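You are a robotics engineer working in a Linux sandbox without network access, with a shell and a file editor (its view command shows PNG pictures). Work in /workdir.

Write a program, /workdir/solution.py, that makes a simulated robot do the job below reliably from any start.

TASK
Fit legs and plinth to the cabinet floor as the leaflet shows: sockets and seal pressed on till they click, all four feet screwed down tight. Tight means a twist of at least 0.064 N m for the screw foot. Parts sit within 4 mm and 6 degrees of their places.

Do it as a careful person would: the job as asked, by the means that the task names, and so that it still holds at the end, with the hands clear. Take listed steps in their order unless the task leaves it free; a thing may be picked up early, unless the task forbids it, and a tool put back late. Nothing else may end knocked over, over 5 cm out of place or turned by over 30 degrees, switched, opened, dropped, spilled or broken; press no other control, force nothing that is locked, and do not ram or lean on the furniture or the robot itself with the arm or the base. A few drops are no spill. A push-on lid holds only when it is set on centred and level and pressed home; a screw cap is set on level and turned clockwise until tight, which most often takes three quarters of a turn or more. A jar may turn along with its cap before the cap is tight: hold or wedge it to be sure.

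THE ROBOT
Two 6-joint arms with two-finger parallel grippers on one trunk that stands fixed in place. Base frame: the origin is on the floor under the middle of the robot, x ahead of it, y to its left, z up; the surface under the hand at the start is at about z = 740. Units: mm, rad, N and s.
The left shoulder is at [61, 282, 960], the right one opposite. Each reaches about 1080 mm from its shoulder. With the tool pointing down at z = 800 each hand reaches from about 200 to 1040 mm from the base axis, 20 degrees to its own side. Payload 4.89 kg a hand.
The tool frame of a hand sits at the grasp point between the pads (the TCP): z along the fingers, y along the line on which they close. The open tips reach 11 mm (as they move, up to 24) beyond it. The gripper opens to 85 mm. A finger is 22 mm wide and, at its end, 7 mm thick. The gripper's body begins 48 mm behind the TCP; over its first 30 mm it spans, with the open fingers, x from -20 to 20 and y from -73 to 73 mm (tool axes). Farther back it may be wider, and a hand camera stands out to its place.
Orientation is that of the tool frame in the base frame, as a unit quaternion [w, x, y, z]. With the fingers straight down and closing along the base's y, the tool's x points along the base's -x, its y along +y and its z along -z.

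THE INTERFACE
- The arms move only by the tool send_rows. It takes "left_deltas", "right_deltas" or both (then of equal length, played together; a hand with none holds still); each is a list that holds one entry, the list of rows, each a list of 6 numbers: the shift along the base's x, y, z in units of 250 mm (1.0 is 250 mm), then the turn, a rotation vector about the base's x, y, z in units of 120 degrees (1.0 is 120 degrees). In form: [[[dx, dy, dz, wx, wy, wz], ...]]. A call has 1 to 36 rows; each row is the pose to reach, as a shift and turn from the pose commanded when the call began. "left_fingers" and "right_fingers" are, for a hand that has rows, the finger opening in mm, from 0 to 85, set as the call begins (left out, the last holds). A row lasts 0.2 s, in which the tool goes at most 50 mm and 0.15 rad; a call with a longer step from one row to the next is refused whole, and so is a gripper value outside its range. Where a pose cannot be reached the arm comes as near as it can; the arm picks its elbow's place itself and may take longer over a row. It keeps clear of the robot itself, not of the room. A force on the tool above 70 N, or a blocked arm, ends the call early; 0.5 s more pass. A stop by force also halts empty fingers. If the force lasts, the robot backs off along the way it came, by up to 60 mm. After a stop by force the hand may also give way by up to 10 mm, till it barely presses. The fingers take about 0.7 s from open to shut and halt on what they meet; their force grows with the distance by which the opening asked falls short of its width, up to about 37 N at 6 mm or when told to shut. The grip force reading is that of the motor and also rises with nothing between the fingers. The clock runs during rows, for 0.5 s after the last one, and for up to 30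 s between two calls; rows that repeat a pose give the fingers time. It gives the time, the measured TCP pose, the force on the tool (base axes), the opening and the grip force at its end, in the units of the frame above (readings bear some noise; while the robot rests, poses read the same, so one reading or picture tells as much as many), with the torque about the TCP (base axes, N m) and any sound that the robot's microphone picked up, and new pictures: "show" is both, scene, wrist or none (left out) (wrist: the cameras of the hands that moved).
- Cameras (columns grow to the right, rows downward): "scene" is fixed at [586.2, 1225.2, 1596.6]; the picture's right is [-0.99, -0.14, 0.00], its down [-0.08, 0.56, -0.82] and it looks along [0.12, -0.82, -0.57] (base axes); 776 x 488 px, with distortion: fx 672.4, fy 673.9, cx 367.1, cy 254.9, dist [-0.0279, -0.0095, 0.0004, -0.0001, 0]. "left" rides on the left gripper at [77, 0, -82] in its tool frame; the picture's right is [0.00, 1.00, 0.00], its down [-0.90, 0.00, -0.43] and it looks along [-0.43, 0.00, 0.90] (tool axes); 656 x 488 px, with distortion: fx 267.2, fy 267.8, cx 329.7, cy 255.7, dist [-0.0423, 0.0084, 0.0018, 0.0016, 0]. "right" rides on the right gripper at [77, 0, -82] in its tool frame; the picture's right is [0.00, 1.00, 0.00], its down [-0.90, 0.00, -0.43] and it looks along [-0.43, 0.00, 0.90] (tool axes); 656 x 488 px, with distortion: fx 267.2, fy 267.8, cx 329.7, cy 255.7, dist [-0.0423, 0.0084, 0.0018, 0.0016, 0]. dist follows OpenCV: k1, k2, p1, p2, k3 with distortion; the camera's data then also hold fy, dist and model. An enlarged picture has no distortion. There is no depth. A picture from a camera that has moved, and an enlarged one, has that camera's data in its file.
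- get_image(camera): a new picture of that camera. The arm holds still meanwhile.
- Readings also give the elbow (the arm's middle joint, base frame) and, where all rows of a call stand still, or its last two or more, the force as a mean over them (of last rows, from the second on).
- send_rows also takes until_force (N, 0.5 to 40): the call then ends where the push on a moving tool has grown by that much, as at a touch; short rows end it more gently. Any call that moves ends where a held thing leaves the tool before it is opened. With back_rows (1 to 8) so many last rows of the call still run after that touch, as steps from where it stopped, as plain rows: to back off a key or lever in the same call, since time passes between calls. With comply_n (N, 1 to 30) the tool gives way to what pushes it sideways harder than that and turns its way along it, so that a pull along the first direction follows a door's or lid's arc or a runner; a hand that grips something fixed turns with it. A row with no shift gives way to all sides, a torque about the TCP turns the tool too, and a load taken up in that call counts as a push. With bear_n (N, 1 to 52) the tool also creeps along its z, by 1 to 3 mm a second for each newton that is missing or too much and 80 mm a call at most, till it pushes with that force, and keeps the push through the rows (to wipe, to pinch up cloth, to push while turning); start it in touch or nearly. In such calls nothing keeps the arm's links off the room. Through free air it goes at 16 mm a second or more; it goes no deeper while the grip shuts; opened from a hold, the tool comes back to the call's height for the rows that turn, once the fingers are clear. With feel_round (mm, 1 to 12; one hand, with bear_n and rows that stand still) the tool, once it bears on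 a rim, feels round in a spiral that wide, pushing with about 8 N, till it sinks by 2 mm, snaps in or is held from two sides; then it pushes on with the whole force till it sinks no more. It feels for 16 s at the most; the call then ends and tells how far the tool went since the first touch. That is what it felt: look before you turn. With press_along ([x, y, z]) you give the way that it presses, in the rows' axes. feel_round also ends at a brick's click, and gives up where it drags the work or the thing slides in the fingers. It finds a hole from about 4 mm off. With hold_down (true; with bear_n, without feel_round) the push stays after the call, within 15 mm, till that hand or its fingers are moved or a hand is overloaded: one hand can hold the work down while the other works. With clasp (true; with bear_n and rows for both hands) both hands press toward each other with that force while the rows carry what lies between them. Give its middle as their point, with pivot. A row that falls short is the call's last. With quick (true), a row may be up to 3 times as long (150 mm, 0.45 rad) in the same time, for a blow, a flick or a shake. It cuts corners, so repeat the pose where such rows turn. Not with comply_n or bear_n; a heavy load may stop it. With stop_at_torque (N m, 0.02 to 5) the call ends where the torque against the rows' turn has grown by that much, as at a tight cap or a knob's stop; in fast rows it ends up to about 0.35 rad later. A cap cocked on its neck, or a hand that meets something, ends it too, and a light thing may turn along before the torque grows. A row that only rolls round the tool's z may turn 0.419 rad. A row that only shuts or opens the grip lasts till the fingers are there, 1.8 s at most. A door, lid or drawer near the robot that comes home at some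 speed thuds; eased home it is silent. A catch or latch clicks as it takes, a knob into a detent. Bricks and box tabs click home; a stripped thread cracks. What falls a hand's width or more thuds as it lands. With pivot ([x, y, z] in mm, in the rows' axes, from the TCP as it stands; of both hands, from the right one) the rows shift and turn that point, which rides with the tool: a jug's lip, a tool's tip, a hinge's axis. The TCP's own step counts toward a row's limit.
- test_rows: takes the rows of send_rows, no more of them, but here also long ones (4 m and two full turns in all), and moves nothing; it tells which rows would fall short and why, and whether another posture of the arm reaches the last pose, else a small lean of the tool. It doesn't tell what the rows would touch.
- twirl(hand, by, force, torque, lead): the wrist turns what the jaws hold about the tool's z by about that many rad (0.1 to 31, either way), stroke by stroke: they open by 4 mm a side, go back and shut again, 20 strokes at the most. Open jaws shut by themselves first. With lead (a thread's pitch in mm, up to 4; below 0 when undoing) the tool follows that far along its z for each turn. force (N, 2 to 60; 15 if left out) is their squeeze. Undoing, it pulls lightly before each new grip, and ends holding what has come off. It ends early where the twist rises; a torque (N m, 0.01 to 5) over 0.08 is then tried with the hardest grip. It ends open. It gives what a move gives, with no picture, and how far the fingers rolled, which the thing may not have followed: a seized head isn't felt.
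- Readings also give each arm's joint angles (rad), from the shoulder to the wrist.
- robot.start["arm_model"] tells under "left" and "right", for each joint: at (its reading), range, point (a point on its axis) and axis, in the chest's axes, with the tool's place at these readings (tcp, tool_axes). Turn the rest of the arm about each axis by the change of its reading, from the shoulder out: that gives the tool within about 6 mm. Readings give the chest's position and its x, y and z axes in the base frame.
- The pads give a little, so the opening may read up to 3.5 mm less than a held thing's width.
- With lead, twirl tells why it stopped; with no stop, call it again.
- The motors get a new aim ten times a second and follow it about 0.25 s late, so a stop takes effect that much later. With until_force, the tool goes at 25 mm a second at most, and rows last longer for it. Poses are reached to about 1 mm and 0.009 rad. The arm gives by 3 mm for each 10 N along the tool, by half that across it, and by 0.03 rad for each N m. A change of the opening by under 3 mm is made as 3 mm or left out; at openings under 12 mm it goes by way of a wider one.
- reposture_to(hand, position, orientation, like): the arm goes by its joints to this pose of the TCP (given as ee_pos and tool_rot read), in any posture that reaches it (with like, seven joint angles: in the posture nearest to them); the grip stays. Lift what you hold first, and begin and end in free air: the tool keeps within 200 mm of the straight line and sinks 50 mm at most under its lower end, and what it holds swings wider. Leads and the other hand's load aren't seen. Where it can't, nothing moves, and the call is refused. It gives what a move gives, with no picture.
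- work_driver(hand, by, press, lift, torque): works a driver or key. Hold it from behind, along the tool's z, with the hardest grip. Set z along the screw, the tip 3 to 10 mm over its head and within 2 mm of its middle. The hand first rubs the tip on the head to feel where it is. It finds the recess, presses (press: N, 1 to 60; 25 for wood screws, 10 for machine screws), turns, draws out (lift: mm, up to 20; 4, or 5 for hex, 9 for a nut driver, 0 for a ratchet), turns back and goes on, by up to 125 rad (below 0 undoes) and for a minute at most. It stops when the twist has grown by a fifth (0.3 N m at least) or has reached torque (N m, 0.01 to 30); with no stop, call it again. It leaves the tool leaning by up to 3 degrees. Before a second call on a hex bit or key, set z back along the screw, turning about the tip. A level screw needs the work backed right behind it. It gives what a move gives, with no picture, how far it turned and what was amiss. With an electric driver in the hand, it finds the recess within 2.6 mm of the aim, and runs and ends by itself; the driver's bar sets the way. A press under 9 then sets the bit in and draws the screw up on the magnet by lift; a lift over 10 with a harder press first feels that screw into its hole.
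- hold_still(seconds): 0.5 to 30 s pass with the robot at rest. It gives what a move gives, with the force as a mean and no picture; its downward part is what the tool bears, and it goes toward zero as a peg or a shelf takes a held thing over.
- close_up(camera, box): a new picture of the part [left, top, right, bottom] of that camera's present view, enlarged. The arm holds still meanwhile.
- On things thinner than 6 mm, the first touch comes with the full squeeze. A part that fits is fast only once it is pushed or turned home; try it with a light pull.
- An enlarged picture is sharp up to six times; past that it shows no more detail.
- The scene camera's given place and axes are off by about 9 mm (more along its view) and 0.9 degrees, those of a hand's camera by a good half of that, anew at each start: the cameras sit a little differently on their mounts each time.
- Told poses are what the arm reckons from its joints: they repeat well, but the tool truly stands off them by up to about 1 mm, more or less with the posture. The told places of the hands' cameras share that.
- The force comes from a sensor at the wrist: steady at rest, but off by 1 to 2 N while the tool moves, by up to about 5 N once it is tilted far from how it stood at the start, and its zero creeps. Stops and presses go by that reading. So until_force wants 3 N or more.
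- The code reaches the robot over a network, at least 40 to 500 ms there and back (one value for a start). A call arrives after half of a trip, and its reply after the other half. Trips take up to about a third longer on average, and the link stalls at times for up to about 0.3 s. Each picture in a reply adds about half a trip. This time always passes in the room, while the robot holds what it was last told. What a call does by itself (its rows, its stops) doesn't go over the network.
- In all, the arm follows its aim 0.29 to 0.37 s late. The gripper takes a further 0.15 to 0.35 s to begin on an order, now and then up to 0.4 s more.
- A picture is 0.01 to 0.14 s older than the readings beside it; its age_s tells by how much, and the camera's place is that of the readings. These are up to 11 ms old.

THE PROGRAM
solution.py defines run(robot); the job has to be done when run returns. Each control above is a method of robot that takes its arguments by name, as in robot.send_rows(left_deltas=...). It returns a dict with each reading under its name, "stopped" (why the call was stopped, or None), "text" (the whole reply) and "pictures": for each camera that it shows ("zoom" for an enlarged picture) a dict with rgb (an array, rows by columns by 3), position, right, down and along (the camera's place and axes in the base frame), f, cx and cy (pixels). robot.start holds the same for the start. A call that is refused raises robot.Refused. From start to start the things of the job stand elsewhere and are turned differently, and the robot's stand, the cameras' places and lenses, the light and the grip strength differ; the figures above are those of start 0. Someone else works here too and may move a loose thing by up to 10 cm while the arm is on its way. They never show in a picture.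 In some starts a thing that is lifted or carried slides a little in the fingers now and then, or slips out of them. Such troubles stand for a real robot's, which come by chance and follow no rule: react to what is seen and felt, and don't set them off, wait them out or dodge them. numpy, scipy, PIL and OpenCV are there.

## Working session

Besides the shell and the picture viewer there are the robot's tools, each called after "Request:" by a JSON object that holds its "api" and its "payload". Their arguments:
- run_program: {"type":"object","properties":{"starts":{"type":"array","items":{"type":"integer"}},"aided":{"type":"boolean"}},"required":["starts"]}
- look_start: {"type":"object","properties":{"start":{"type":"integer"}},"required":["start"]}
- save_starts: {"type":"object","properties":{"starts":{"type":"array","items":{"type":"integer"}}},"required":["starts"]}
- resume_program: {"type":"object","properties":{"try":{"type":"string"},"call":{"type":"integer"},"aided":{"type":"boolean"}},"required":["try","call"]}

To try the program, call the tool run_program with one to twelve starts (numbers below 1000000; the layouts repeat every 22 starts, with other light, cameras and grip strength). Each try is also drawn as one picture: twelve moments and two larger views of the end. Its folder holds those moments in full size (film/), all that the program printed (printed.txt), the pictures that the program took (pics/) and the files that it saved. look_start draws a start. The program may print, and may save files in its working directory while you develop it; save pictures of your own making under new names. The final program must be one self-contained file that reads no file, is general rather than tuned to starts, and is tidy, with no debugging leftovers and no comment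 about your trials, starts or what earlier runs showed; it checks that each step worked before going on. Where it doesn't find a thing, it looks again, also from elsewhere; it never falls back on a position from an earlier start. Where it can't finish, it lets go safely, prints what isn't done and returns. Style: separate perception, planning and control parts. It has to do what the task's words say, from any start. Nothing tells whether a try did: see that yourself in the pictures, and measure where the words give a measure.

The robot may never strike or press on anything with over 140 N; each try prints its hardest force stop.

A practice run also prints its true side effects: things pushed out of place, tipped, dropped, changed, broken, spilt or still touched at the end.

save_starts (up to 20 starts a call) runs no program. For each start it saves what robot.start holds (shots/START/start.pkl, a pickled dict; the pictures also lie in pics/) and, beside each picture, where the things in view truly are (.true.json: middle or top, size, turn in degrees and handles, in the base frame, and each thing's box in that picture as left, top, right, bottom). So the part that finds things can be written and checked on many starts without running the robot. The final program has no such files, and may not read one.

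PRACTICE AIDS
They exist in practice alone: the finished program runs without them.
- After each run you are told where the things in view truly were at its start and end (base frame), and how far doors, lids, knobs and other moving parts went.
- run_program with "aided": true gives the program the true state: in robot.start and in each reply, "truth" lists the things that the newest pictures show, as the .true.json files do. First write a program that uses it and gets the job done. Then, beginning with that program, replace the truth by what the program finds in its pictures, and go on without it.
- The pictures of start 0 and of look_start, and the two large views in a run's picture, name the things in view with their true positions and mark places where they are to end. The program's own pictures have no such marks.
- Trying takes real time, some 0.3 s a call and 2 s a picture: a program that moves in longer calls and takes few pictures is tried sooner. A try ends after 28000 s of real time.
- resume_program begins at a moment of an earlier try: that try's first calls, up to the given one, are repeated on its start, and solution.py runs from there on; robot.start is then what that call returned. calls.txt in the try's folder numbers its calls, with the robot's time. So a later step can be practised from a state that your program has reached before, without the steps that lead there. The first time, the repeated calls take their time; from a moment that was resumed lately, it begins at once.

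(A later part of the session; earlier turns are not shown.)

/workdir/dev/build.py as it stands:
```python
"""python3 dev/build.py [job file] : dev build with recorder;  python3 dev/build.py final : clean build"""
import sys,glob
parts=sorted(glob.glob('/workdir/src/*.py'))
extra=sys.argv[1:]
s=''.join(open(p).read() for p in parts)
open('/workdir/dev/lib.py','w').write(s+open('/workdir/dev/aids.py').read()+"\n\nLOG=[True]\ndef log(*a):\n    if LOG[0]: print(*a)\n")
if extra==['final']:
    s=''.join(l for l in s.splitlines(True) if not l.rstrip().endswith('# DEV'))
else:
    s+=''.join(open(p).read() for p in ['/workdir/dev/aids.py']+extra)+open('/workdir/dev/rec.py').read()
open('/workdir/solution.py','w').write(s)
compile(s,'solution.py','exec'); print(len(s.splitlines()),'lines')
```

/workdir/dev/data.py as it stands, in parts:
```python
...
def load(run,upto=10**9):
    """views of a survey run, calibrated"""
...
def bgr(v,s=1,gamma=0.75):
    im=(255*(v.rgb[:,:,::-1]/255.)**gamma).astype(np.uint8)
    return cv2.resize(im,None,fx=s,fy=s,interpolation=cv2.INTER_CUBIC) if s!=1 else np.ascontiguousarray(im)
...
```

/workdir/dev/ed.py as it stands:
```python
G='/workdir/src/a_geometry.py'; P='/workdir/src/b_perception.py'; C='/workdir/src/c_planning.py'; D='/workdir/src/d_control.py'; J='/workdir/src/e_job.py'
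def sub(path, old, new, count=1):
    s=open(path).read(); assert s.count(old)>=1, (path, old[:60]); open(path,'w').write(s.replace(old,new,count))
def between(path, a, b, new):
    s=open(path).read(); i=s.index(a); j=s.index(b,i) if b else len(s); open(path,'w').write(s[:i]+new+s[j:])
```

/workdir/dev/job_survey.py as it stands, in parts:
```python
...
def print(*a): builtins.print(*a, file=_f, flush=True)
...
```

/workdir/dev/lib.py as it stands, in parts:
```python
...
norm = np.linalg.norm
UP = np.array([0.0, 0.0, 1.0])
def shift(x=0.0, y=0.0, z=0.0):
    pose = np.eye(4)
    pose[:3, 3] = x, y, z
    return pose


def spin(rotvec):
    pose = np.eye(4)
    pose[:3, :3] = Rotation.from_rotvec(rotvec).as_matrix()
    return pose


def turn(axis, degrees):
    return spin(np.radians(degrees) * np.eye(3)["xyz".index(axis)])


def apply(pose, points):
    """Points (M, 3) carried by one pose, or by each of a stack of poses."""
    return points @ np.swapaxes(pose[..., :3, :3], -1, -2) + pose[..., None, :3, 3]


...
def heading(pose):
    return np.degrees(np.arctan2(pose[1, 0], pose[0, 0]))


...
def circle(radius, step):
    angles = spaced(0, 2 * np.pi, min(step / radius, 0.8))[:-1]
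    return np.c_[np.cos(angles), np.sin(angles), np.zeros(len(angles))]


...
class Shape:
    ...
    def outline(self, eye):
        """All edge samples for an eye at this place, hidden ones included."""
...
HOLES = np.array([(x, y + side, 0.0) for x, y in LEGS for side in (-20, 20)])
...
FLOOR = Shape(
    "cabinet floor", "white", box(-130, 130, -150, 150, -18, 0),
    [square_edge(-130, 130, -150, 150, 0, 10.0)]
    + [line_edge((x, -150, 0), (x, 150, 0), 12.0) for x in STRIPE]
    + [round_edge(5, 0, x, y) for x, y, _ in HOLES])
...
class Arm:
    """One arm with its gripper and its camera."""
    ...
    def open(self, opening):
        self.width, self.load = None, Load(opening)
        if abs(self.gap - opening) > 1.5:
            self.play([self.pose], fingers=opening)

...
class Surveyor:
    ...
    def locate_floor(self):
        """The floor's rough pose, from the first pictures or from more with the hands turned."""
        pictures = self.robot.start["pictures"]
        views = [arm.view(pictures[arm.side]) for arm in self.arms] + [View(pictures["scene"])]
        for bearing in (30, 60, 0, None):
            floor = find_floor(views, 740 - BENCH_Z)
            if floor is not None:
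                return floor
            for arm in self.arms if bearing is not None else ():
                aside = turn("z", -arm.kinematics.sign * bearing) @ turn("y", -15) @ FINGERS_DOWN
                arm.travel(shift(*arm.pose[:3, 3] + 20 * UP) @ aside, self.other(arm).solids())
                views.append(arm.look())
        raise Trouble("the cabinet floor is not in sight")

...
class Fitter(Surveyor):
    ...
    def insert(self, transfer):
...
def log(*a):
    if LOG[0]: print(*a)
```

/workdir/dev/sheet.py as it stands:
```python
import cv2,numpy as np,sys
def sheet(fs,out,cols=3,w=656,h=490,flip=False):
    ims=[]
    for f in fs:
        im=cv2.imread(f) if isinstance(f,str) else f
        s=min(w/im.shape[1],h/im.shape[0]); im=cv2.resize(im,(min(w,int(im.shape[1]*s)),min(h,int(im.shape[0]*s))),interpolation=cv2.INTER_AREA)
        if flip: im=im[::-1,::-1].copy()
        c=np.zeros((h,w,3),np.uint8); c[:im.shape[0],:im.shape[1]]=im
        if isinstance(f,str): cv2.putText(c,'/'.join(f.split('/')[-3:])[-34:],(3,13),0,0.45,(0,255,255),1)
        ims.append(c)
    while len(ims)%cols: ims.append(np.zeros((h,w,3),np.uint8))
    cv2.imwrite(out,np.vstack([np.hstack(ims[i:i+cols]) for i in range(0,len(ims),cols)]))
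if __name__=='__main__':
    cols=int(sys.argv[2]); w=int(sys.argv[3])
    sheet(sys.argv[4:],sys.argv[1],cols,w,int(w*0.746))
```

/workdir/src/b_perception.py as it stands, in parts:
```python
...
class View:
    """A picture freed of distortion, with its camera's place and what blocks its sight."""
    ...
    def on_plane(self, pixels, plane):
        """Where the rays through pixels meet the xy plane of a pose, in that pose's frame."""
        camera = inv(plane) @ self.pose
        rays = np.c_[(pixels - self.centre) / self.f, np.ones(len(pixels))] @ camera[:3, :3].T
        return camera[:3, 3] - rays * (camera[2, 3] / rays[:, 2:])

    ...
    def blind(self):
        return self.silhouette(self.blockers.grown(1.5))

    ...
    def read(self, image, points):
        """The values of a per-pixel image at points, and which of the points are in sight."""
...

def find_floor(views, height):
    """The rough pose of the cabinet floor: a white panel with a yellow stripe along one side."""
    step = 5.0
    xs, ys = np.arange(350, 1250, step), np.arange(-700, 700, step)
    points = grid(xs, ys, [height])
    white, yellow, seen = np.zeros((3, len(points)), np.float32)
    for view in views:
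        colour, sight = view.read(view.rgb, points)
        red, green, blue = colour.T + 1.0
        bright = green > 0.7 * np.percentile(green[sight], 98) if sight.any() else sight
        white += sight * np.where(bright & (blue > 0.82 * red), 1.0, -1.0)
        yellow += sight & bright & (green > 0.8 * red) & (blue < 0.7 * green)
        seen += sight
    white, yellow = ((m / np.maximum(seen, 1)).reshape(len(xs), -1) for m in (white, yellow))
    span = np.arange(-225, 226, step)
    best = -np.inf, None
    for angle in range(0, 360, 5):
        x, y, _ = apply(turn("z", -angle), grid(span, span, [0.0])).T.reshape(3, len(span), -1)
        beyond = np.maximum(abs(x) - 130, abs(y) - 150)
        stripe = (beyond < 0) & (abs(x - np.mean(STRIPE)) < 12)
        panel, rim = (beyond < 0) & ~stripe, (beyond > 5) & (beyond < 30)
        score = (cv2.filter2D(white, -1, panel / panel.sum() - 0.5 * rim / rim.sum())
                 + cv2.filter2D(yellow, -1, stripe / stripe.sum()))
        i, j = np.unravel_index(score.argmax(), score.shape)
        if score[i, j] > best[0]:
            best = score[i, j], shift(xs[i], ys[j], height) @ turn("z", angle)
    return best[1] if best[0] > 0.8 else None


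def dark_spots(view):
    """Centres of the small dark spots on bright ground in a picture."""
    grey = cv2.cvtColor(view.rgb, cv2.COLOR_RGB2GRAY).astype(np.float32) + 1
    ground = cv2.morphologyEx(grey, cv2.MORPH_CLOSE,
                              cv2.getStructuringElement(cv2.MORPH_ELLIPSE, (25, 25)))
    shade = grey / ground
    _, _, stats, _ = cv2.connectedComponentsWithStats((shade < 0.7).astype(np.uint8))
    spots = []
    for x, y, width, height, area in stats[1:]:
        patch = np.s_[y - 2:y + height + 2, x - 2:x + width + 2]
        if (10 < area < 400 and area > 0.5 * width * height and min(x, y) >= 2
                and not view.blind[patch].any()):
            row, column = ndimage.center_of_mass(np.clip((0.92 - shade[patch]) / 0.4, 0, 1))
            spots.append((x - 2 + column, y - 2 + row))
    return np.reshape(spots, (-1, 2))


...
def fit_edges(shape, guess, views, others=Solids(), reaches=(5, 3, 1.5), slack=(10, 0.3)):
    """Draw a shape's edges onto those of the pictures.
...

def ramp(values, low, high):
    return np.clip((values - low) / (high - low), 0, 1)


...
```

View /tmp/a.jpg

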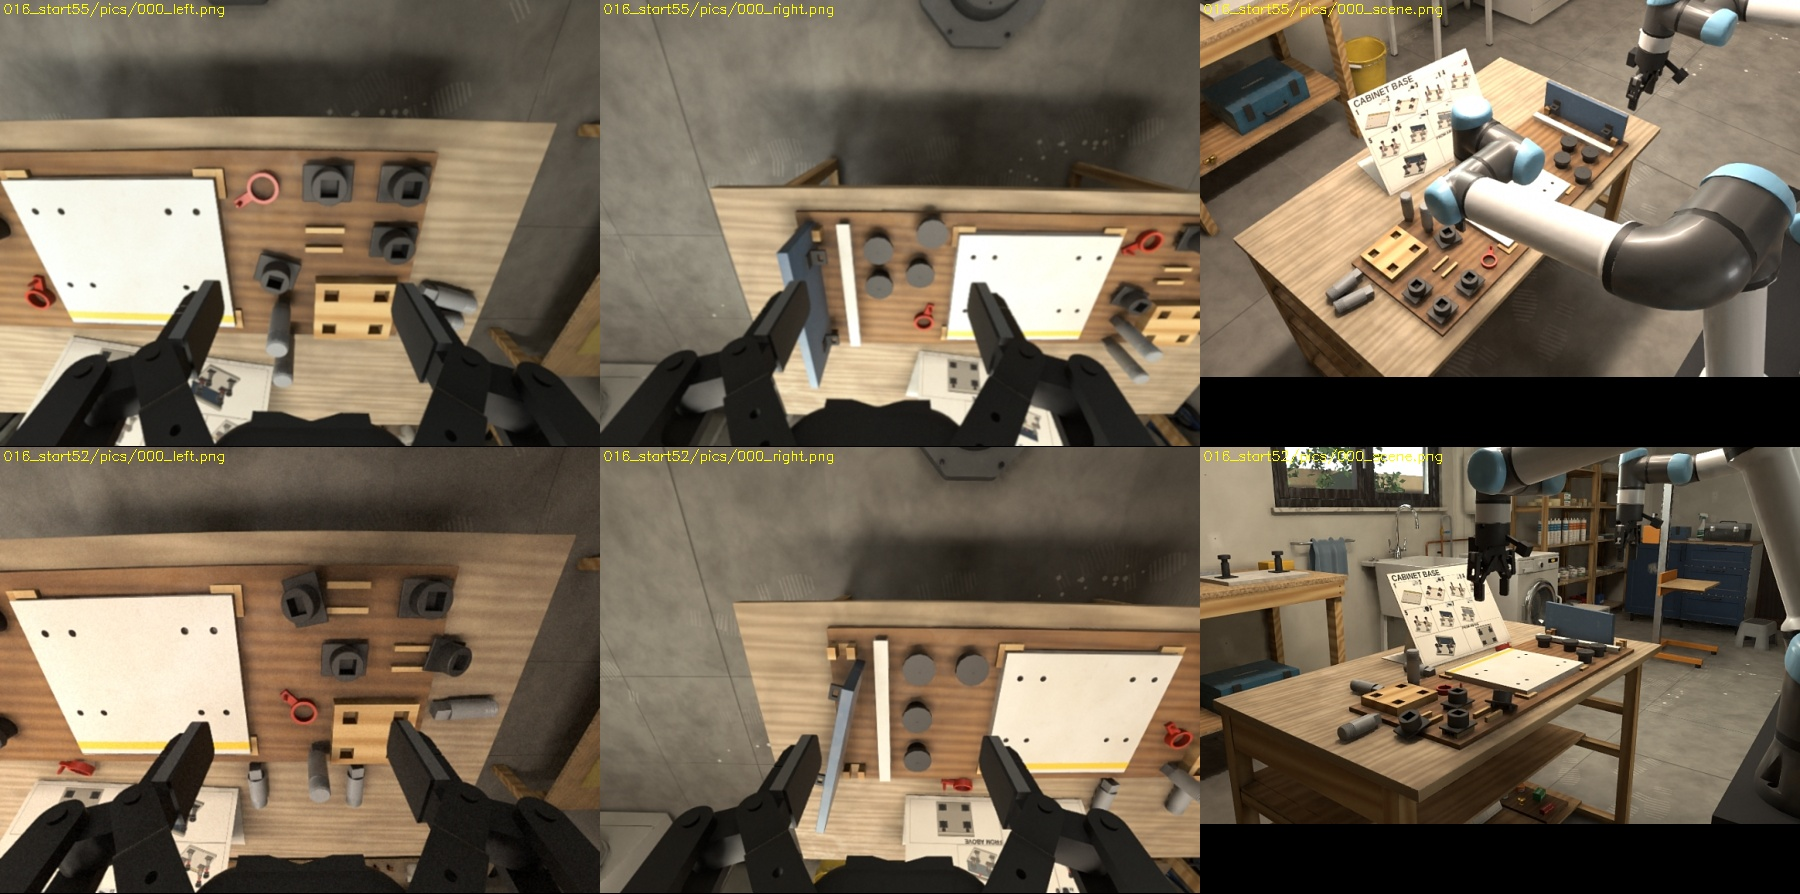

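```bash
cd /workdir/dev && python3 - <<'E'
from ed import *
s=open(P).read()
i=s.index('def find_floor('); j=s.index('def dark_spots(')
s=s[:i]+s[j:]
open(P,'w').write(s)
sub(P,'''def ramp(values''','''def find_floor(views, height):
    """The pose of the cabinet floor, from the pattern of its holes, proved by its outline."""
    guesses = []
    for view in views:
        places = view.on_plane(dark_spots(view), shift(z=height))
        spans = norm(places[:, None] - places, axis=2)
        for first, second in itertools.permutations(HOLES, 2):
            way = second - first
            for i, j in np.argwhere(np.triu(np.abs(spans / norm(way) - 1) < 0.05)):
                seen = places[j] - places[i]
                pose = (shift(*places[i]) @ spin(UP * np.arctan2(np.cross(way, seen)[2], way @ seen))
                        @ shift(*-first))
                misses = norm(apply(pose, HOLES)[:, None] - places, axis=2).min(1)
                guesses.append((np.minimum(misses, 12).mean(), shift(z=height) @ pose))
    fits = []
    for _, pose in sorted(guesses, key=lambda guess: guess[0]):
        if len(fits) < 8 and all(norm(pose - fit.pose) > 15 for fit in fits):
            fits.append(fit_edges(FLOOR, pose, views, reaches=(10, 6, 4),
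                                  slack=(20, 20, 2, 0.002, 0.002, 0.1)))
    fit = max(fits, key=lambda fit: fit.merit, default=None)
    log("floor", [f"{f.quality:.2f}/{f.samples}" for f in fits])  # DEV
    return fit.pose if fit and fit.quality > 0.4 else None


def ramp(values''')
E
python3 build.py; cd ..; cat > dev/test_floor.py <<'E'
import sys; sys.path.insert(0,'/workdir/dev')
from data import *
class S:
    def __init__(s,st): s.start=st
OFF={0:(0,0),1:(0,100),2:(0,200),3:(0,100),4:(0,0),5:(0,0),6:(50,200),7:(0,100),8:(0,100),9:(50,0),10:(50,150),11:(0,0),12:(0,100),13:(0,0),14:(0,100),15:(0,0),20:(0,0)}
for d in sorted(glob.glob('shots/*/start.pkl'),key=lambda f:int(f.split('/')[1])):
    n=int(d.split('/')[1]); st=pickle.load(open(d,'rb')); arms=[Arm(S(st),k) for k in('left','right')]; t0=time.time(); out=[]
    lib.log=lambda *a:out.append(a[1])
    f=find_floor([a.view(st['pictures'][a.side]) for a in arms],770.); o=OFF.get(n%22,(0,100))
    print(n,None if f is None else ((f[:2,3]-(795+o[0],-30+o[1])).round(),round(heading(f))),*sorted(out[0])[::-1][:3],'%.1fs'%(time.time()-t0))
E
python3 dev/test_floor.py
```

```text
2271 lines
0 (array([4., 1.]), 0) 0.64/370 0.41/386 0.32/267 0.2s
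1 (array([1., 3.]), 1) 0.55/355 0.37/412 0.30/342 0.2s
2 (array([-2.,  4.]), 0) 0.53/328 0.33/369 0.26/368 0.2s
3 (array([-1.,  4.]), -1) 0.46/393 0.38/389 0.33/435 0.2s
4 (array([ 3., -2.]), 0) 0.67/353 0.48/395 0.29/380 0.2s
5 (array([-3., -9.]), 0) 0.59/358 0.42/413 0.32/371 0.2s
6 (array([1., 2.]), 0) 0.73/346 0.50/399 0.29/303 0.2s
7 (array([-11.,   2.]), 0) 0.79/341 0.54/411 0.40/333 0.2s
8 (array([-7.,  7.]), 1) 0.59/326 0.35/338 0.26/318 0.2s
9 (array([4., 3.]), 0) 0.68/325 0.44/334 0.43/378 0.2s
10 (array([1., 2.]), 0) 0.80/396 0.51/455 0.42/386 0.2s
11 (array([1., 1.]), 0) 0.60/393 0.38/426 0.34/407 0.2s
12 (array([-4.,  2.]), 0) 0.71/379 0.53/441 0.43/373 0.2s
13 (array([0., 1.]), 0) 0.73/374 0.45/432 0.41/343 0.2s
14 (array([ -3., -11.]), 0) 0.51/416 0.45/404 0.38/461 0.2s
15 (array([-9.,  0.]), 0) 0.56/373 0.37/360 0.35/291 0.2s
16 (array([-2., 10.]), 0) 0.51/379 0.40/421 0.33/373 0.2s
17 (array([3., 9.]), 0) 0.45/370 0.30/445 0.21/361 0.2s
18 (array([-7., -3.]), 0) 0.75/378 0.50/449 0.37/359 0.2s
19 (array([ 2., -8.]), 0) 0.54/394 0.35/454 0.30/365 0.2s
20 (array([-3., -9.]), 0) 0.52/390 0.38/440 0.22/445 0.2s
21 (array([-3., -4.]), 0) 0.57/356 0.45/416 0.32/408 0.2s
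22 (array([1., 4.]), 0) 0.64/375 0.50/433 0.28/440 0.2s
23 (array([ -8., -19.]), 0) 0.48/245 0.27/262 0.27/218 0.1s
24 (array([-0.,  2.]), 0) 0.51/384 0.40/452 0.31/346 0.2s
25 (array([-1., -1.]), 0) 0.59/376 0.36/377 0.28/273 0.2s
26 (array([-6., -3.]), 0) 0.58/345 0.36/408 0.28/390 0.2s
27 (array([-6., -7.]), 0) 0.55/337 0.28/280 0.27/313 0.2s
28 (array([-7., -3.]), 0) 0.53/293 0.37/296 0.35/367 0.2s
29 (array([3., 0.]), 0) 0.43/423 0.38/382 0.32/478 0.2s
30 (array([-9.,  2.]), -1) 0.41/392 0.37/461 0.24/381 0.2s
31 (array([-5.,  3.]), 0) 0.54/364 0.48/355 0.35/368 0.2s
32 (array([ 4., 11.]), 0) 0.46/352 0.38/374 0.31/397 0.2s
33 (array([-2., -2.]), 0) 0.49/357 0.34/407 0.30/332 0.2s
34 (array([ 3., -2.]), 0) 0.59/339 0.41/369 0.35/354 0.2s
35 None 0.34/330 0.27/291 0.24/399 0.2s
36 (array([1., 1.]), 0) 0.59/367 0.45/372 0.36/421 0.2s
37 (array([10., -4.]), 0) 0.59/355 0.47/402 0.24/415 0.2s
38 (array([-0.,  0.]), -1) 0.69/340 0.46/394 0.29/348 0.2s
39 (array([-2., -4.]), -1) 0.44/416 0.33/465 0.24/420 0.2s
```

Request:
{"api": "save_starts", "payload": {"starts": [44,45,46,47,48,49,50,51,52,53,54,55,56,57,58,59,60,61,62,63]}}

```text
shots/44: start.pkl, pics/000_scene.true.json, pics/000_right.true.json, pics/000_left.true.json
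shots/45: start.pkl, pics/000_scene.true.json, pics/000_right.true.json, pics/000_left.true.json
shots/46: start.pkl, pics/000_scene.true.json, pics/000_right.true.json, pics/000_left.true.json
shots/47: start.pkl, pics/000_scene.true.json, pics/000_right.true.json, pics/000_left.true.json
shots/48: start.pkl, pics/000_scene.true.json, pics/000_right.true.json, pics/000_left.true.json
shots/49: start.pkl, pics/000_scene.true.json, pics/000_right.true.json, pics/000_left.true.json
shots/50: start.pkl, pics/000_scene.true.json, pics/000_right.true.json, pics/000_left.true.json
shots/51: start.pkl, pics/000_scene.true.json, pics/000_right.true.json, pics/000_left.true.json
shots/52: start.pkl, pics/000_scene.true.json, pics/000_right.true.json, pics/000_left.true.json
shots/53: start.pkl, pics/000_scene.true.json, pics/000_right.true.json, pics/000_left.true.json
shots/54: start.pkl, pics/000_scene.true.json, pics/000_right.true.json, pics/000_left.true.json
shots/55: start.pkl, pics/000_scene.true.json, pics/000_right.true.json, pics/000_left.true.json
shots/56: start.pkl, pics/000_scene.true.json, pics/000_right.true.json, pics/000_left.true.json
shots/57: start.pkl, pics/000_scene.true.json, pics/000_right.true.json, pics/000_left.true.json
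shots/58: start.pkl, pics/000_scene.true.json, pics/000_right.true.json, pics/000_left.true.json
shots/59: start.pkl, pics/000_scene.true.json, pics/000_right.true.json, pics/000_left.true.json
shots/60: start.pkl, pics/000_scene.true.json, pics/000_right.true.json, pics/000_left.true.json
shots/61: start.pkl, pics/000_scene.true.json, pics/000_right.true.json, pics/000_left.true.json
shots/62: start.pkl, pics/000_scene.true.json, pics/000_right.true.json, pics/000_left.true.json
shots/63: start.pkl, pics/000_scene.true.json, pics/000_right.true.json, pics/000_left.true.json
```

```bash
cd /workdir/dev && python3 - <<'E'
from ed import *
between(P,'def find_floor(','def ramp(','''def floor_guesses(view, height):
    """Poses of the floor that put its holes on the dark spots of a picture, best first."""
    places, guesses = view.on_plane(dark_spots(view), shift(z=height)), []
    spans = norm(places[:, None] - places, axis=2)
    for first, second in itertools.permutations(HOLES, 2):
        way = second - first
        for i, j in np.argwhere(np.triu(np.abs(spans / norm(way) - 1) < 0.06)):
            seen = places[j] - places[i]
            yaw = np.arctan2(np.cross(way, seen)[2], way @ seen)
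            pose = shift(*places[i]) @ spin(yaw * UP) @ shift(*-first)
            misses = norm(apply(pose, HOLES)[:, None] - places, axis=2).min(1)
            guesses.append((np.minimum(misses, 12).mean(), shift(z=height) @ pose))
    distinct = []
    for _, pose in sorted(guesses, key=lambda guess: guess[0]):
        if len(distinct) < 6 and all(norm(pose - other) > 15 for other in distinct):
            distinct.append(pose)
    return distinct


def find_floor(views, height):
    """The rough pose of the cabinet floor, from its holes, its outline and its stripe."""
    fits = [fit_edges(FLOOR, guess, [view], reaches=(10, 6, 4, 2), slack=(20, 0.05))
            for view in views for guess in floor_guesses(view, height)]
    fit = max(fits, key=lambda fit: fit.merit, default=None)
    log("floor", [f"{f.merit:3.0f}:{f.quality:.2f}/{heading(f.pose):.0f}" for f in fits])  # DEV
    if fit and fit.quality > 0.5:
        return shift(*fit.pose[:2, 3], height) @ turn("z", heading(fit.pose))
    return None


''')
E
python3 build.py; cd ..; python3 dev/test_floor.py | sed 's/array//' | awk '{printf "%s | ", $0; if (NR%2==0) print ""}'
```

```text
2277 lines
0 (([2., 4.]), 0) 117:0.90/0 114:0.83/0  44:0.46/180 0.2s | 1 (([1., 4.]), 0) 130:0.87/0  87:0.87/0  61:0.58/180 0.2s | 
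2 (([-1.,  4.]), 0) 126:0.92/0 -17:0.17/3 -16:0.18/-176 0.2s | 3 (([0., 3.]), 0) 132:0.92/-0 122:0.88/-0  75:0.60/-180 0.2s | 
4 (([ 2., -2.]), 0) 126:0.91/0 103:0.88/-0  65:0.55/-179 0.2s | 5 (([-3., -8.]), 0) 120:0.88/0 117:0.94/-0  75:0.62/-180 0.2s | 
6 (([ 2., -0.]), 0) 118:0.88/-0 -32:0.12/-163 -30:0.11/19 0.2s | 7 (([-8.,  4.]), 0) 114:0.89/0 109:0.92/-0  65:0.55/179 0.2s | 
8 (([-8.,  6.]), 0) 107:0.87/0 -23:0.13/0 -17:0.15/-179 0.2s | 9 (([4., 2.]), 0) 124:0.91/-0 -23:0.13/6 -23:0.13/-175 0.2s | 
10 (([2., 1.]), 0) 137:0.89/0 108:0.84/1 -35:0.11/172 0.2s | 11 (([-3., -2.]), 0) 136:0.94/-0 115:0.84/-0  67:0.55/179 0.2s | 
12 (([-6.,  1.]), 0) 124:0.88/-0 117:0.88/-0  98:0.68/180 0.2s | 13 (([1., 1.]), 0) 132:0.94/0 120:0.89/-0  82:0.61/-180 0.2s | 
14 (([ -3., -11.]), 0) 142:0.90/-0 111:0.84/0  97:0.65/180 0.2s | 15 (([-11.,  -1.]), 0) 133:0.92/0 122:0.94/-0  76:0.61/-180 0.2s | 
16 (([-1.,  9.]), 0) 137:0.87/-0  86:0.81/-0  83:0.59/180 0.2s | 17 (([5., 5.]), 0) 130:0.93/0 -30:0.13/154 -23:0.15/-26 0.2s | 
18 (([-8., -1.]), 0) 125:0.95/0 120:0.86/-0  91:0.66/-180 0.2s | 19 (([ 2., -9.]), 0) 147:0.93/-0 113:0.93/0 -12:0.19/87 0.2s | 
20 (([-0.,  0.]), 0) 118:0.86/0 106:0.78/-0  79:0.59/180 0.3s | 21 (([-5., -5.]), 0) 141:0.96/-0 114:0.93/0 -18:0.17/-119 0.2s | 
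22 (([0., 2.]), 0) 126:0.94/0 118:0.87/0  90:0.66/-180 0.2s | 23 (([-0., -8.]), 0) 138:0.94/0 -34:0.10/-149 -32:0.11/31 0.2s | 
24 (([ 3., -1.]), 0) 153:0.93/-0 106:0.91/0  76:0.62/180 0.2s | 25 (([-1., -2.]), 0) 155:0.95/-0 105:0.94/0  54:0.47/-180 0.2s | 
26 (([-7., -4.]), 0) 128:0.94/0 -34:0.11/-164 -33:0.12/109 0.3s | 27 (([ 5., -2.]), 0) 118:0.93/-0 107:0.90/-0 -13:0.20/-162 0.2s | 
28 (([-7., -3.]), 0) 101:0.84/-0 -30:0.12/95 -30:0.12/-85 0.2s | 29 (([1., 5.]), 0) 141:0.88/0 122:0.86/-0  87:0.62/180 0.2s | 
30 (([-6., -5.]), -1) 133:0.90/-1 120:0.88/1  95:0.66/179 0.2s | 31 (([-6.,  4.]), 0) 126:0.93/-0 117:0.92/-0  68:0.59/179 0.2s | 
32 (([2., 1.]), 0) 131:0.92/0 114:0.95/0  74:0.60/-180 0.2s | 33 (([2., 0.]), 0) 113:0.89/-0  95:0.79/0  73:0.58/179 0.2s | 
34 (([ 0., -3.]), 0) 123:0.89/-0 -16:0.17/-19 -11:0.20/161 0.2s | 35 (([-8.,  7.]), 1) -33:0.11/-47 -26:0.13/-48 -22:0.15/129 0.2s | 
36 (([2., 1.]), 0) 137:0.94/0 115:0.93/-0  87:0.66/179 0.2s | 37 (([11., -2.]), 0) 122:0.92/0 -37:0.09/-3 -33:0.10/177 0.2s | 
38 (([ 1., -2.]), -1) 147:0.92/-1 -12:0.20/-89  82:0.95/0 0.2s | 39 (([-1., -2.]), -1) 131:0.86/-1 122:0.86/0  78:0.58/179 0.3s | 
44 (([-0., -8.]), 0) 118:0.89/-0 104:0.91/0  60:0.53/-180 0.2s | 45 (([-7.,  5.]), 0) 122:0.91/-0 116:0.91/-0  79:0.61/-180 0.2s | 
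46 (([6., 0.]), 0) 106:0.88/0 104:0.89/-0 -37:0.08/-74 0.2s | 47 (([-2., -5.]), 0) 148:0.96/-0 108:0.83/-0  71:0.57/-0 0.2s | 
48 (([-8., -0.]), 0) 119:0.87/-0  83:0.71/0  59:0.51/-179 0.2s | 49 (([-12.,   3.]), 0) 114:0.79/0 105:0.81/-0  75:0.57/-180 0.2s | 
50 (([-8., -3.]), 0) 143:0.92/-0  98:0.90/0  93:0.64/180 0.2s | 51 (([-8., -2.]), 0) 125:0.90/-0 -29:0.09/89 -20:0.17/90 0.2s | 
52 (([-2., -2.]), 0) 151:0.92/0 120:0.89/-0  44:0.56/0 0.2s | 53 (([ 3., -2.]), 0) 115:0.92/0 112:0.86/-0  63:0.56/179 0.2s | 
54 None -39:0.08/86 -33:0.09/106 -31:0.12/-73 0.3s | 55 (([1., 5.]), 0) 118:0.85/-0 106:0.77/-1 -10:0.20/178 0.2s | 
56 (([-6., -0.]), 0) 137:0.95/-0 128:0.92/-0 -10:0.21/-162 0.2s | 57 (([-1., -3.]), -1) 131:0.89/-1 -21:0.16/-133 -16:0.18/176 0.3s | 
58 (([3., 2.]), 0) 129:0.93/0 122:0.83/-0  77:0.58/179 0.3s | 59 (([9., 3.]), 0) 130:0.93/-0 124:0.93/-0  88:0.65/180 0.3s | 
60 (([-9., -0.]), 1) 139:0.92/1 133:0.92/0  47:0.48/180 0.2s | 61 (([-3.,  1.]), 0) 126:0.89/-0 101:0.93/0 -32:0.10/28 0.2s | 
62 (([-2.,  1.]), -1) 142:0.94/-1 128:0.94/0 104:0.69/180 0.2s | 63 (([ 7., -3.]), 0) 131:0.91/0 126:0.91/0 -22:0.12/-99 0.3s | 
```

```bash
cd /workdir; cat > /tmp/t7.py <<'E'
import sys; sys.path.insert(0,'/workdir/dev')
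from data import *
class S:
    def __init__(s,st): s.start=st
ims=[]
for n in (54,35,26):
    st=pickle.load(open(f'shots/{n}/start.pkl','rb')); row=[]
    for k in('left','right'):
        v=Arm(S(st),k).view(st['pictures'][k]); im=bgr(v,1,1)
        for u in dark_spots(v): cv2.circle(im,tuple(np.rint(u).astype(int)),8,(0,255,0),1)
        row.append(im)
    ims.append(np.vstack(row))
cv2.imwrite('/tmp/a.jpg',np.hstack(ims))
E
python3 /tmp/t7.py
```

```text
(no output)
```

View /tmp/a.jpg

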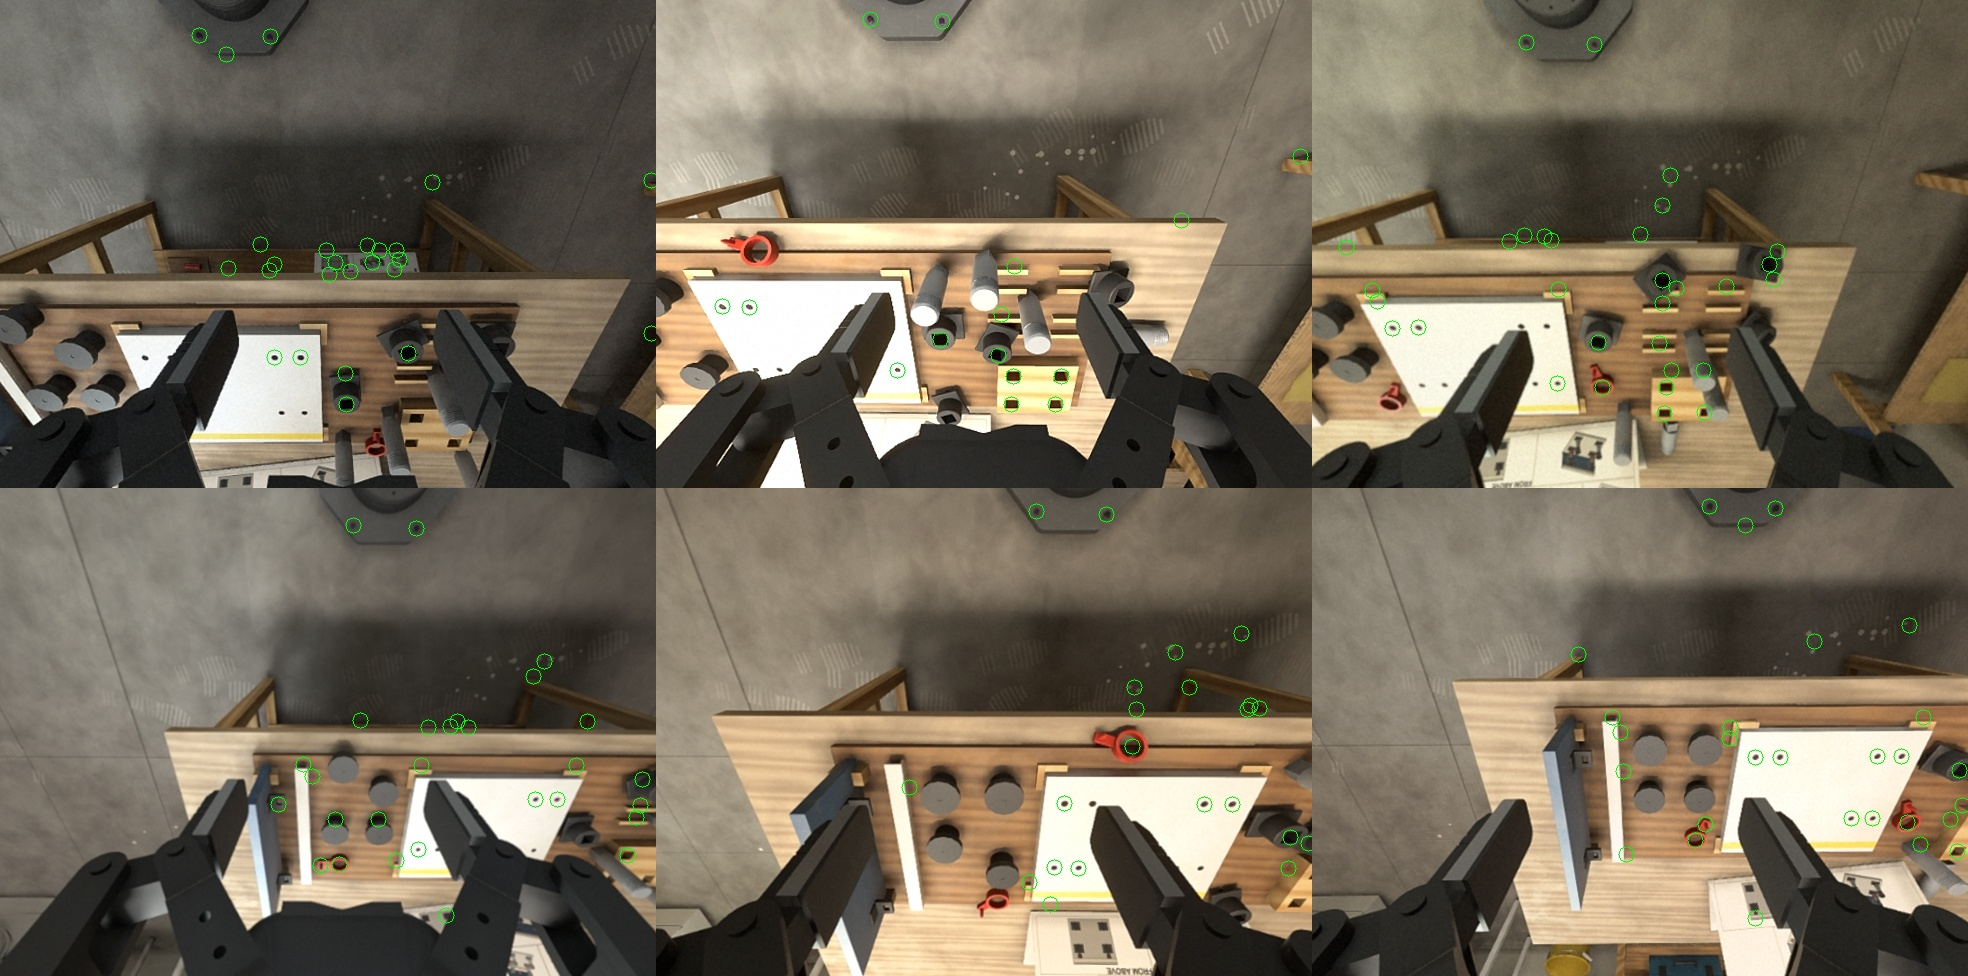

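```bash
cd /workdir/dev && python3 - <<'E'
from ed import *
sub(P,'''    spots = []
    for x, y, width, height, area in stats[1:]:
        patch = np.s_[y - 2:y + height + 2, x - 2:x + width + 2]
        if (10 < area < 400 and area > 0.5 * width * height and min(x, y) >= 2
                and not view.blind[patch].any()):''','''    bright, spots = 0.7 * np.percentile(grey, 98), []
    for x, y, width, height, area in stats[1:]:
        patch = np.s_[y - 2:y + height + 2, x - 2:x + width + 2]
        if (5 < area < 400 and area > 0.5 * width * height and min(x, y) >= 2
                and np.percentile(grey[patch], 80) > bright and not view.blind[patch].any()):''')
sub(P,'len(distinct) < 6 and','len(distinct) < 24 and')
sub(P,'''    if fit and fit.quality > 0.5:''','''    if fit and fit.quality > 0.72 and fit.samples > 50:''')
sub(J,'''        views = [arm.view(pictures[arm.side]) for arm in self.arms] + [View(pictures["scene"])]
        for bearing in (30, 60, 0, None):''','''        views = [arm.view(pictures[arm.side]) for arm in self.arms]
        for bearing in (30, 60, 0, None):''')
E
python3 build.py; cd ..; sed -i 's/sorted(out\[0\])\[::-1\]\[:3\]/sorted(out[0],key=lambda s:-float(s.split(":")[0]))[:3]/' dev/test_floor.py; python3 dev/test_floor.py | sed 's/array//' | awk '{printf "%s | ", $0; if (NR%2==0) print ""}'
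```

```text
2277 lines
0 (([2., 4.]), 0) 117:0.90/0 114:0.83/0  62:0.63/0 0.3s | 1 (([1., 4.]), 0) 130:0.87/0  87:0.87/0  61:0.58/180 0.3s | 
2 (([-1.,  4.]), 0) 126:0.92/0  83:0.88/-0  58:0.54/-180 0.3s | 3 (([0., 3.]), 0) 132:0.92/-0 122:0.88/-0  75:0.60/-180 0.4s | 
4 (([ 2., -2.]), 0) 126:0.91/0 103:0.88/-0  65:0.55/-179 0.3s | 5 (([-3., -8.]), 0) 120:0.88/0 117:0.94/-0  75:0.62/-180 0.3s | 
6 (([ 2., -0.]), 0) 118:0.88/-0  95:0.84/-0  51:0.48/-179 0.3s | 7 (([-8.,  4.]), 0) 114:0.89/0 109:0.92/-0  65:0.55/179 0.3s | 
8 (([-8.,  6.]), 0) 107:0.87/0  98:0.91/0  62:0.65/0 0.3s | 9 (([4., 2.]), 0) 124:0.91/-0  97:0.93/0  53:0.54/179 0.4s | 
10 (([2., 1.]), 0) 137:0.89/0 108:0.84/1  87:0.62/-180 0.3s | 11 (([-3., -2.]), 0) 136:0.94/-0 115:0.84/-0  67:0.55/179 0.3s | 
12 (([-6.,  1.]), 0) 124:0.88/-0 117:0.88/-0  98:0.68/180 0.4s | 13 (([1., 1.]), 0) 132:0.94/0 120:0.89/-0  82:0.61/-180 0.3s | 
14 (([ -3., -11.]), 0) 142:0.90/-0 111:0.84/0  97:0.65/180 0.3s | 15 (([-11.,  -1.]), 0) 133:0.92/0 122:0.94/-0  76:0.61/-180 0.3s | 
16 (([-1.,  9.]), 0) 137:0.87/-0  86:0.81/-0  83:0.59/180 0.3s | 17 (([5., 5.]), 0) 130:0.93/0 117:0.93/0  97:0.67/-180 0.3s | 
18 (([-8., -1.]), 0) 125:0.95/0 120:0.86/-0  91:0.66/-180 0.3s | 19 (([ 2., -9.]), 0) 147:0.93/-0 113:0.93/0  81:0.59/179 0.3s | 
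20 (([-0.,  0.]), 0) 118:0.86/0 106:0.78/-0  79:0.59/180 0.3s | 21 (([-5., -5.]), 0) 141:0.96/-0 114:0.93/0  91:0.65/180 0.3s | 
22 (([0., 2.]), 0) 126:0.94/0 118:0.87/0  90:0.66/-180 0.4s | 23 (([-0., -8.]), 0) 138:0.94/0  47:0.59/0  33:0.41/180 0.3s | 
24 (([ 3., -1.]), 0) 153:0.93/-0 106:0.91/0  76:0.62/180 0.3s | 25 (([-1., -2.]), 0) 155:0.95/-0 105:0.94/0  61:0.53/-0 0.3s | 
26 (([-7., -4.]), 0) 128:0.94/0 107:0.92/-0  60:0.56/-179 0.3s | 27 (([ 5., -2.]), 0) 118:0.93/-0 107:0.90/-0  58:0.58/-0 0.3s | 
28 (([-7., -3.]), 0) 101:0.84/-0  80:0.86/1  65:0.63/-179 0.3s | 29 (([1., 5.]), 0) 141:0.88/0 122:0.86/-0  87:0.62/180 0.3s | 
30 (([-6., -5.]), -1) 133:0.90/-1 120:0.88/1  95:0.66/179 0.3s | 31 (([-6.,  4.]), 0) 126:0.93/-0 117:0.92/-0  68:0.59/179 0.3s | 
32 (([2., 1.]), 0) 131:0.92/0 114:0.95/0  74:0.60/-180 0.3s | 33 (([2., 0.]), 0) 113:0.89/-0  95:0.79/0  73:0.58/179 0.3s | 
34 (([ 0., -3.]), 0) 123:0.89/-0  84:0.62/180  58:0.62/-0 0.3s | 35 (([-5., -4.]), 0) 112:0.94/-0  68:0.64/1  57:0.54/179 0.3s | 
36 (([2., 1.]), 0) 137:0.94/0 115:0.93/-0  87:0.66/179 0.3s | 37 (([11., -2.]), 0) 122:0.92/0  98:0.81/-0  89:0.65/180 0.3s | 
38 (([ 1., -2.]), -1) 147:0.92/-1  82:0.95/0  55:0.50/-0 0.3s | 39 (([-1., -2.]), -1) 131:0.86/-1 122:0.86/0  78:0.58/179 0.4s | 
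44 (([-0., -8.]), 0) 118:0.89/-0 104:0.91/0  60:0.53/-180 0.3s | 45 (([-7.,  5.]), 0) 122:0.91/-0 116:0.91/-0  79:0.61/-180 0.3s | 
46 (([6., 0.]), 0) 106:0.88/0 104:0.89/-0  77:0.62/180 0.3s | 47 (([-2., -5.]), 0) 148:0.96/-0 108:0.83/-0  73:0.63/-0 0.4s | 
48 (([-8., -0.]), 0) 119:0.87/-0  83:0.71/0  59:0.51/-179 0.4s | 49 (([-12.,   3.]), 0) 114:0.79/0 105:0.81/-0  75:0.57/-180 0.4s | 
50 (([-8., -3.]), 0) 143:0.92/-0  98:0.90/0  93:0.64/180 0.4s | 51 (([-8., -2.]), 0) 125:0.90/-0  91:0.82/-0  67:0.55/179 0.3s | 
52 (([-2., -2.]), 0) 151:0.92/0 120:0.89/-0  59:0.54/0 0.3s | 53 (([ 3., -2.]), 0) 115:0.92/0 112:0.86/-0  63:0.56/179 0.3s | 
54 (([-2., -1.]), 0) 100:0.90/-0  85:0.95/0  61:0.58/179 0.2s | 55 (([1., 5.]), 0) 118:0.85/-0 106:0.77/-1  81:0.60/179 0.3s | 
56 (([-6., -0.]), 0) 137:0.95/-0 128:0.92/-0  87:0.64/180 0.4s | 57 (([-1., -3.]), -1) 131:0.89/-1  56:0.54/-0  52:0.49/-1 0.3s | 
58 (([3., 2.]), 0) 129:0.93/0 122:0.83/-0  77:0.58/179 0.3s | 59 (([9., 3.]), 0) 130:0.93/-0 124:0.93/-0  88:0.65/180 0.3s | 
60 (([-9., -0.]), 1) 139:0.92/1 133:0.92/0  71:0.61/1 0.3s | 61 (([-3.,  1.]), 0) 126:0.89/-0 101:0.93/0  67:0.57/-180 0.4s | 
62 (([-2.,  1.]), -1) 142:0.94/-1 128:0.94/0 104:0.69/180 0.3s | 63 (([ 7., -3.]), 0) 131:0.91/0 126:0.91/0  88:0.64/-179 0.3s | 
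```

```bash
cd /workdir/runs; grep -v "^  found" 016_start48/dev.txt | cut -c1-150 | grep -v "stopped in row.*changed by as much" | head -190 | awk '/^leg socket 0|^leg tube 0|^plinth clip 0|^screw foot 0|^plinth board/{p=1} /^leg socket [123]|^leg tube [123]|^plinth clip 1|^screw foot [123]/{p=0} p' | head -110
```

```text
leg socket 0 [77 s]: right from [726. 173. 771.] tilt 0 cost 0.0 
  inspect q 0.79/231 d[-0.4  0.1  0.1] r[-0.1  0.5 -0.2]
  at grasp [ 0.3  0.3 -0.3]
  lifted 43.5 [ 0.4 -0.1 -0.7]
  in hand q 0.82/199 d[-0.6  0.1 -0.3] r[ 0.5 -0.5  0. ]
  host q 0.87/22 d[-0.4  0.5  0. ] r[-0.  -0.  -0.1]
  touch h 7.3 [-0.1 -0. ] [ 0.7  0.4 -0.6]
    ! ['heard: snap']
  press h 0.1 [-0.   0.7] [-10.9  -1.6  36.4]
  unloaded h -0.0 [0.5 0.5] [0.2 2.8 1.5]
  inspect q 0.82/229 d[-2.  -0.   0.6] r[-0.4  0.5 -0.7]
  off seat d[-1.9  0.8  0.6] r[-0.6  0.3 -0.5]
leg tube 0 [470 s]: left from [746. 326. 802.] tilt 20 cost 0.6 
  inspect q 0.77/186 d[-0.2  0.6  0. ] r[ 0.2 -0.4 -0.3]
  at grasp [ 0.4 -0.2  0.1]
  lifted 31.7 [ 0.5 -0.3 -3.2]
  in hand q 0.79/155 d[-0.4 -0.4  1.1] r[-0.2 -0.1  0.3]
  host q 0.81/194 d[-0.8  1.4 -0.2] r[0.4 0.1 0.3]
  touch h 0.8 [-0.2  0. ] [-0.2  0.1  1. ]
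  inspect q 0.80/127 d[-0.7  0.7  0. ] r[0.1 0.5 0.2]
  off seat d[-1.6  2.1  0.8] r[0.3 0.5 0.6]
plinth clip 0 [719 s]: right from [ 884. -227.  764.] tilt 0 cost 3.7 
  inspect q 0.79/175 d[ 0.2  0.  -0.1] r[-0.1 -0.   0.3]
  at grasp [-0.2  0.  -0.3]
  lifted 40.3 [ 0.2  0.1 -0.2]
  in hand q 0.87/106 d[-1.6  0.7 -0. ] r[-0.2 -0.5  0.3]
  host q 0.71/76 d[-1.1  0.1  0.4] r[0.1 0.  0. ]
  touch h -0.1 [0.3 0.8] [0.4 0.2 0.8]
  inspect q 0.86/140 d[-0.5  0.4  0.6] r[ 0.6  0.1 -0.3]
  off seat d[-1.5  0.4  0.6] r[ 0.6  0.1 -0.3]
screw foot 0 [835 s]: right from [ 691. -238.  769.] tilt 0 cost 0.0 
  inspect q 0.06/104 d[ 0.1 -0.   0. ] r[ 0.  -0.1 -0. ]
TROUBLE the screw foot is not where it was thought to be 854.4
  search [ 691. -238.  769.] ['screw foot']
screw foot 0 [876 s]: right from [ 786. -238.  769.] tilt 0 cost 0.0 
  inspect q 0.79/105 d[1.2 0.2 0.1] r[-0.1  0.   0. ]
  at grasp [-0.4 -0.3  0.8]
  lifted 53.6 [ 0.2  0.1 -0.3]
  in hand q 0.77/109 d[ 0.1 -0.5  0.1] r[ 0.1 -0.1  0. ]
  host q 0.83/94 d[-1.5  0.1  0.5] r[-0.1  0.2  0. ]
  touch h 0.1 [0.1 0.3] [ 0.4 -0.   0.9]
  inspect q 0.78/105 d[ 0.3 -0.2 -0.3] r[ 0.2 -0.1 -0. ]
  from above right 0
  inspect q 0.79/106 d[-0.2  0.4  0. ] r[-0.1  0.1  0. ]
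  twirl 6.30 [-0.9 -0.1 -2. ] [ 0.53  0.2  -0.02] 954.6 ['stopped', 'text', 'clock', 'chest position', 'chest axes', 'fingers rolled', 'strokes', 'tru
  twirl 6.30 [-0.8 -0.4 -5.5] [0.75 0.4  0.17] 987.4 
  twirl 6.30 [-0.6  0.1 -7.5] [0.51 0.56 0.19] 1020.7 
    ! ['fingers rolled: 0.017', 'strokes: 2', 'stopped: the twist at the wrist rose to the torque asked for']
  twirl 0.02 [-0.5  0.4 -7.9] [ 0.46  0.68 -0.02] 1036.7 
  inspect q 0.80/106 d[-0.2  0.1 -0.3] r[-0.1 -0.1  0. ]
  off seat d[-1.3  0.8 -0.3] r[-0.1  0.   0. ]
```

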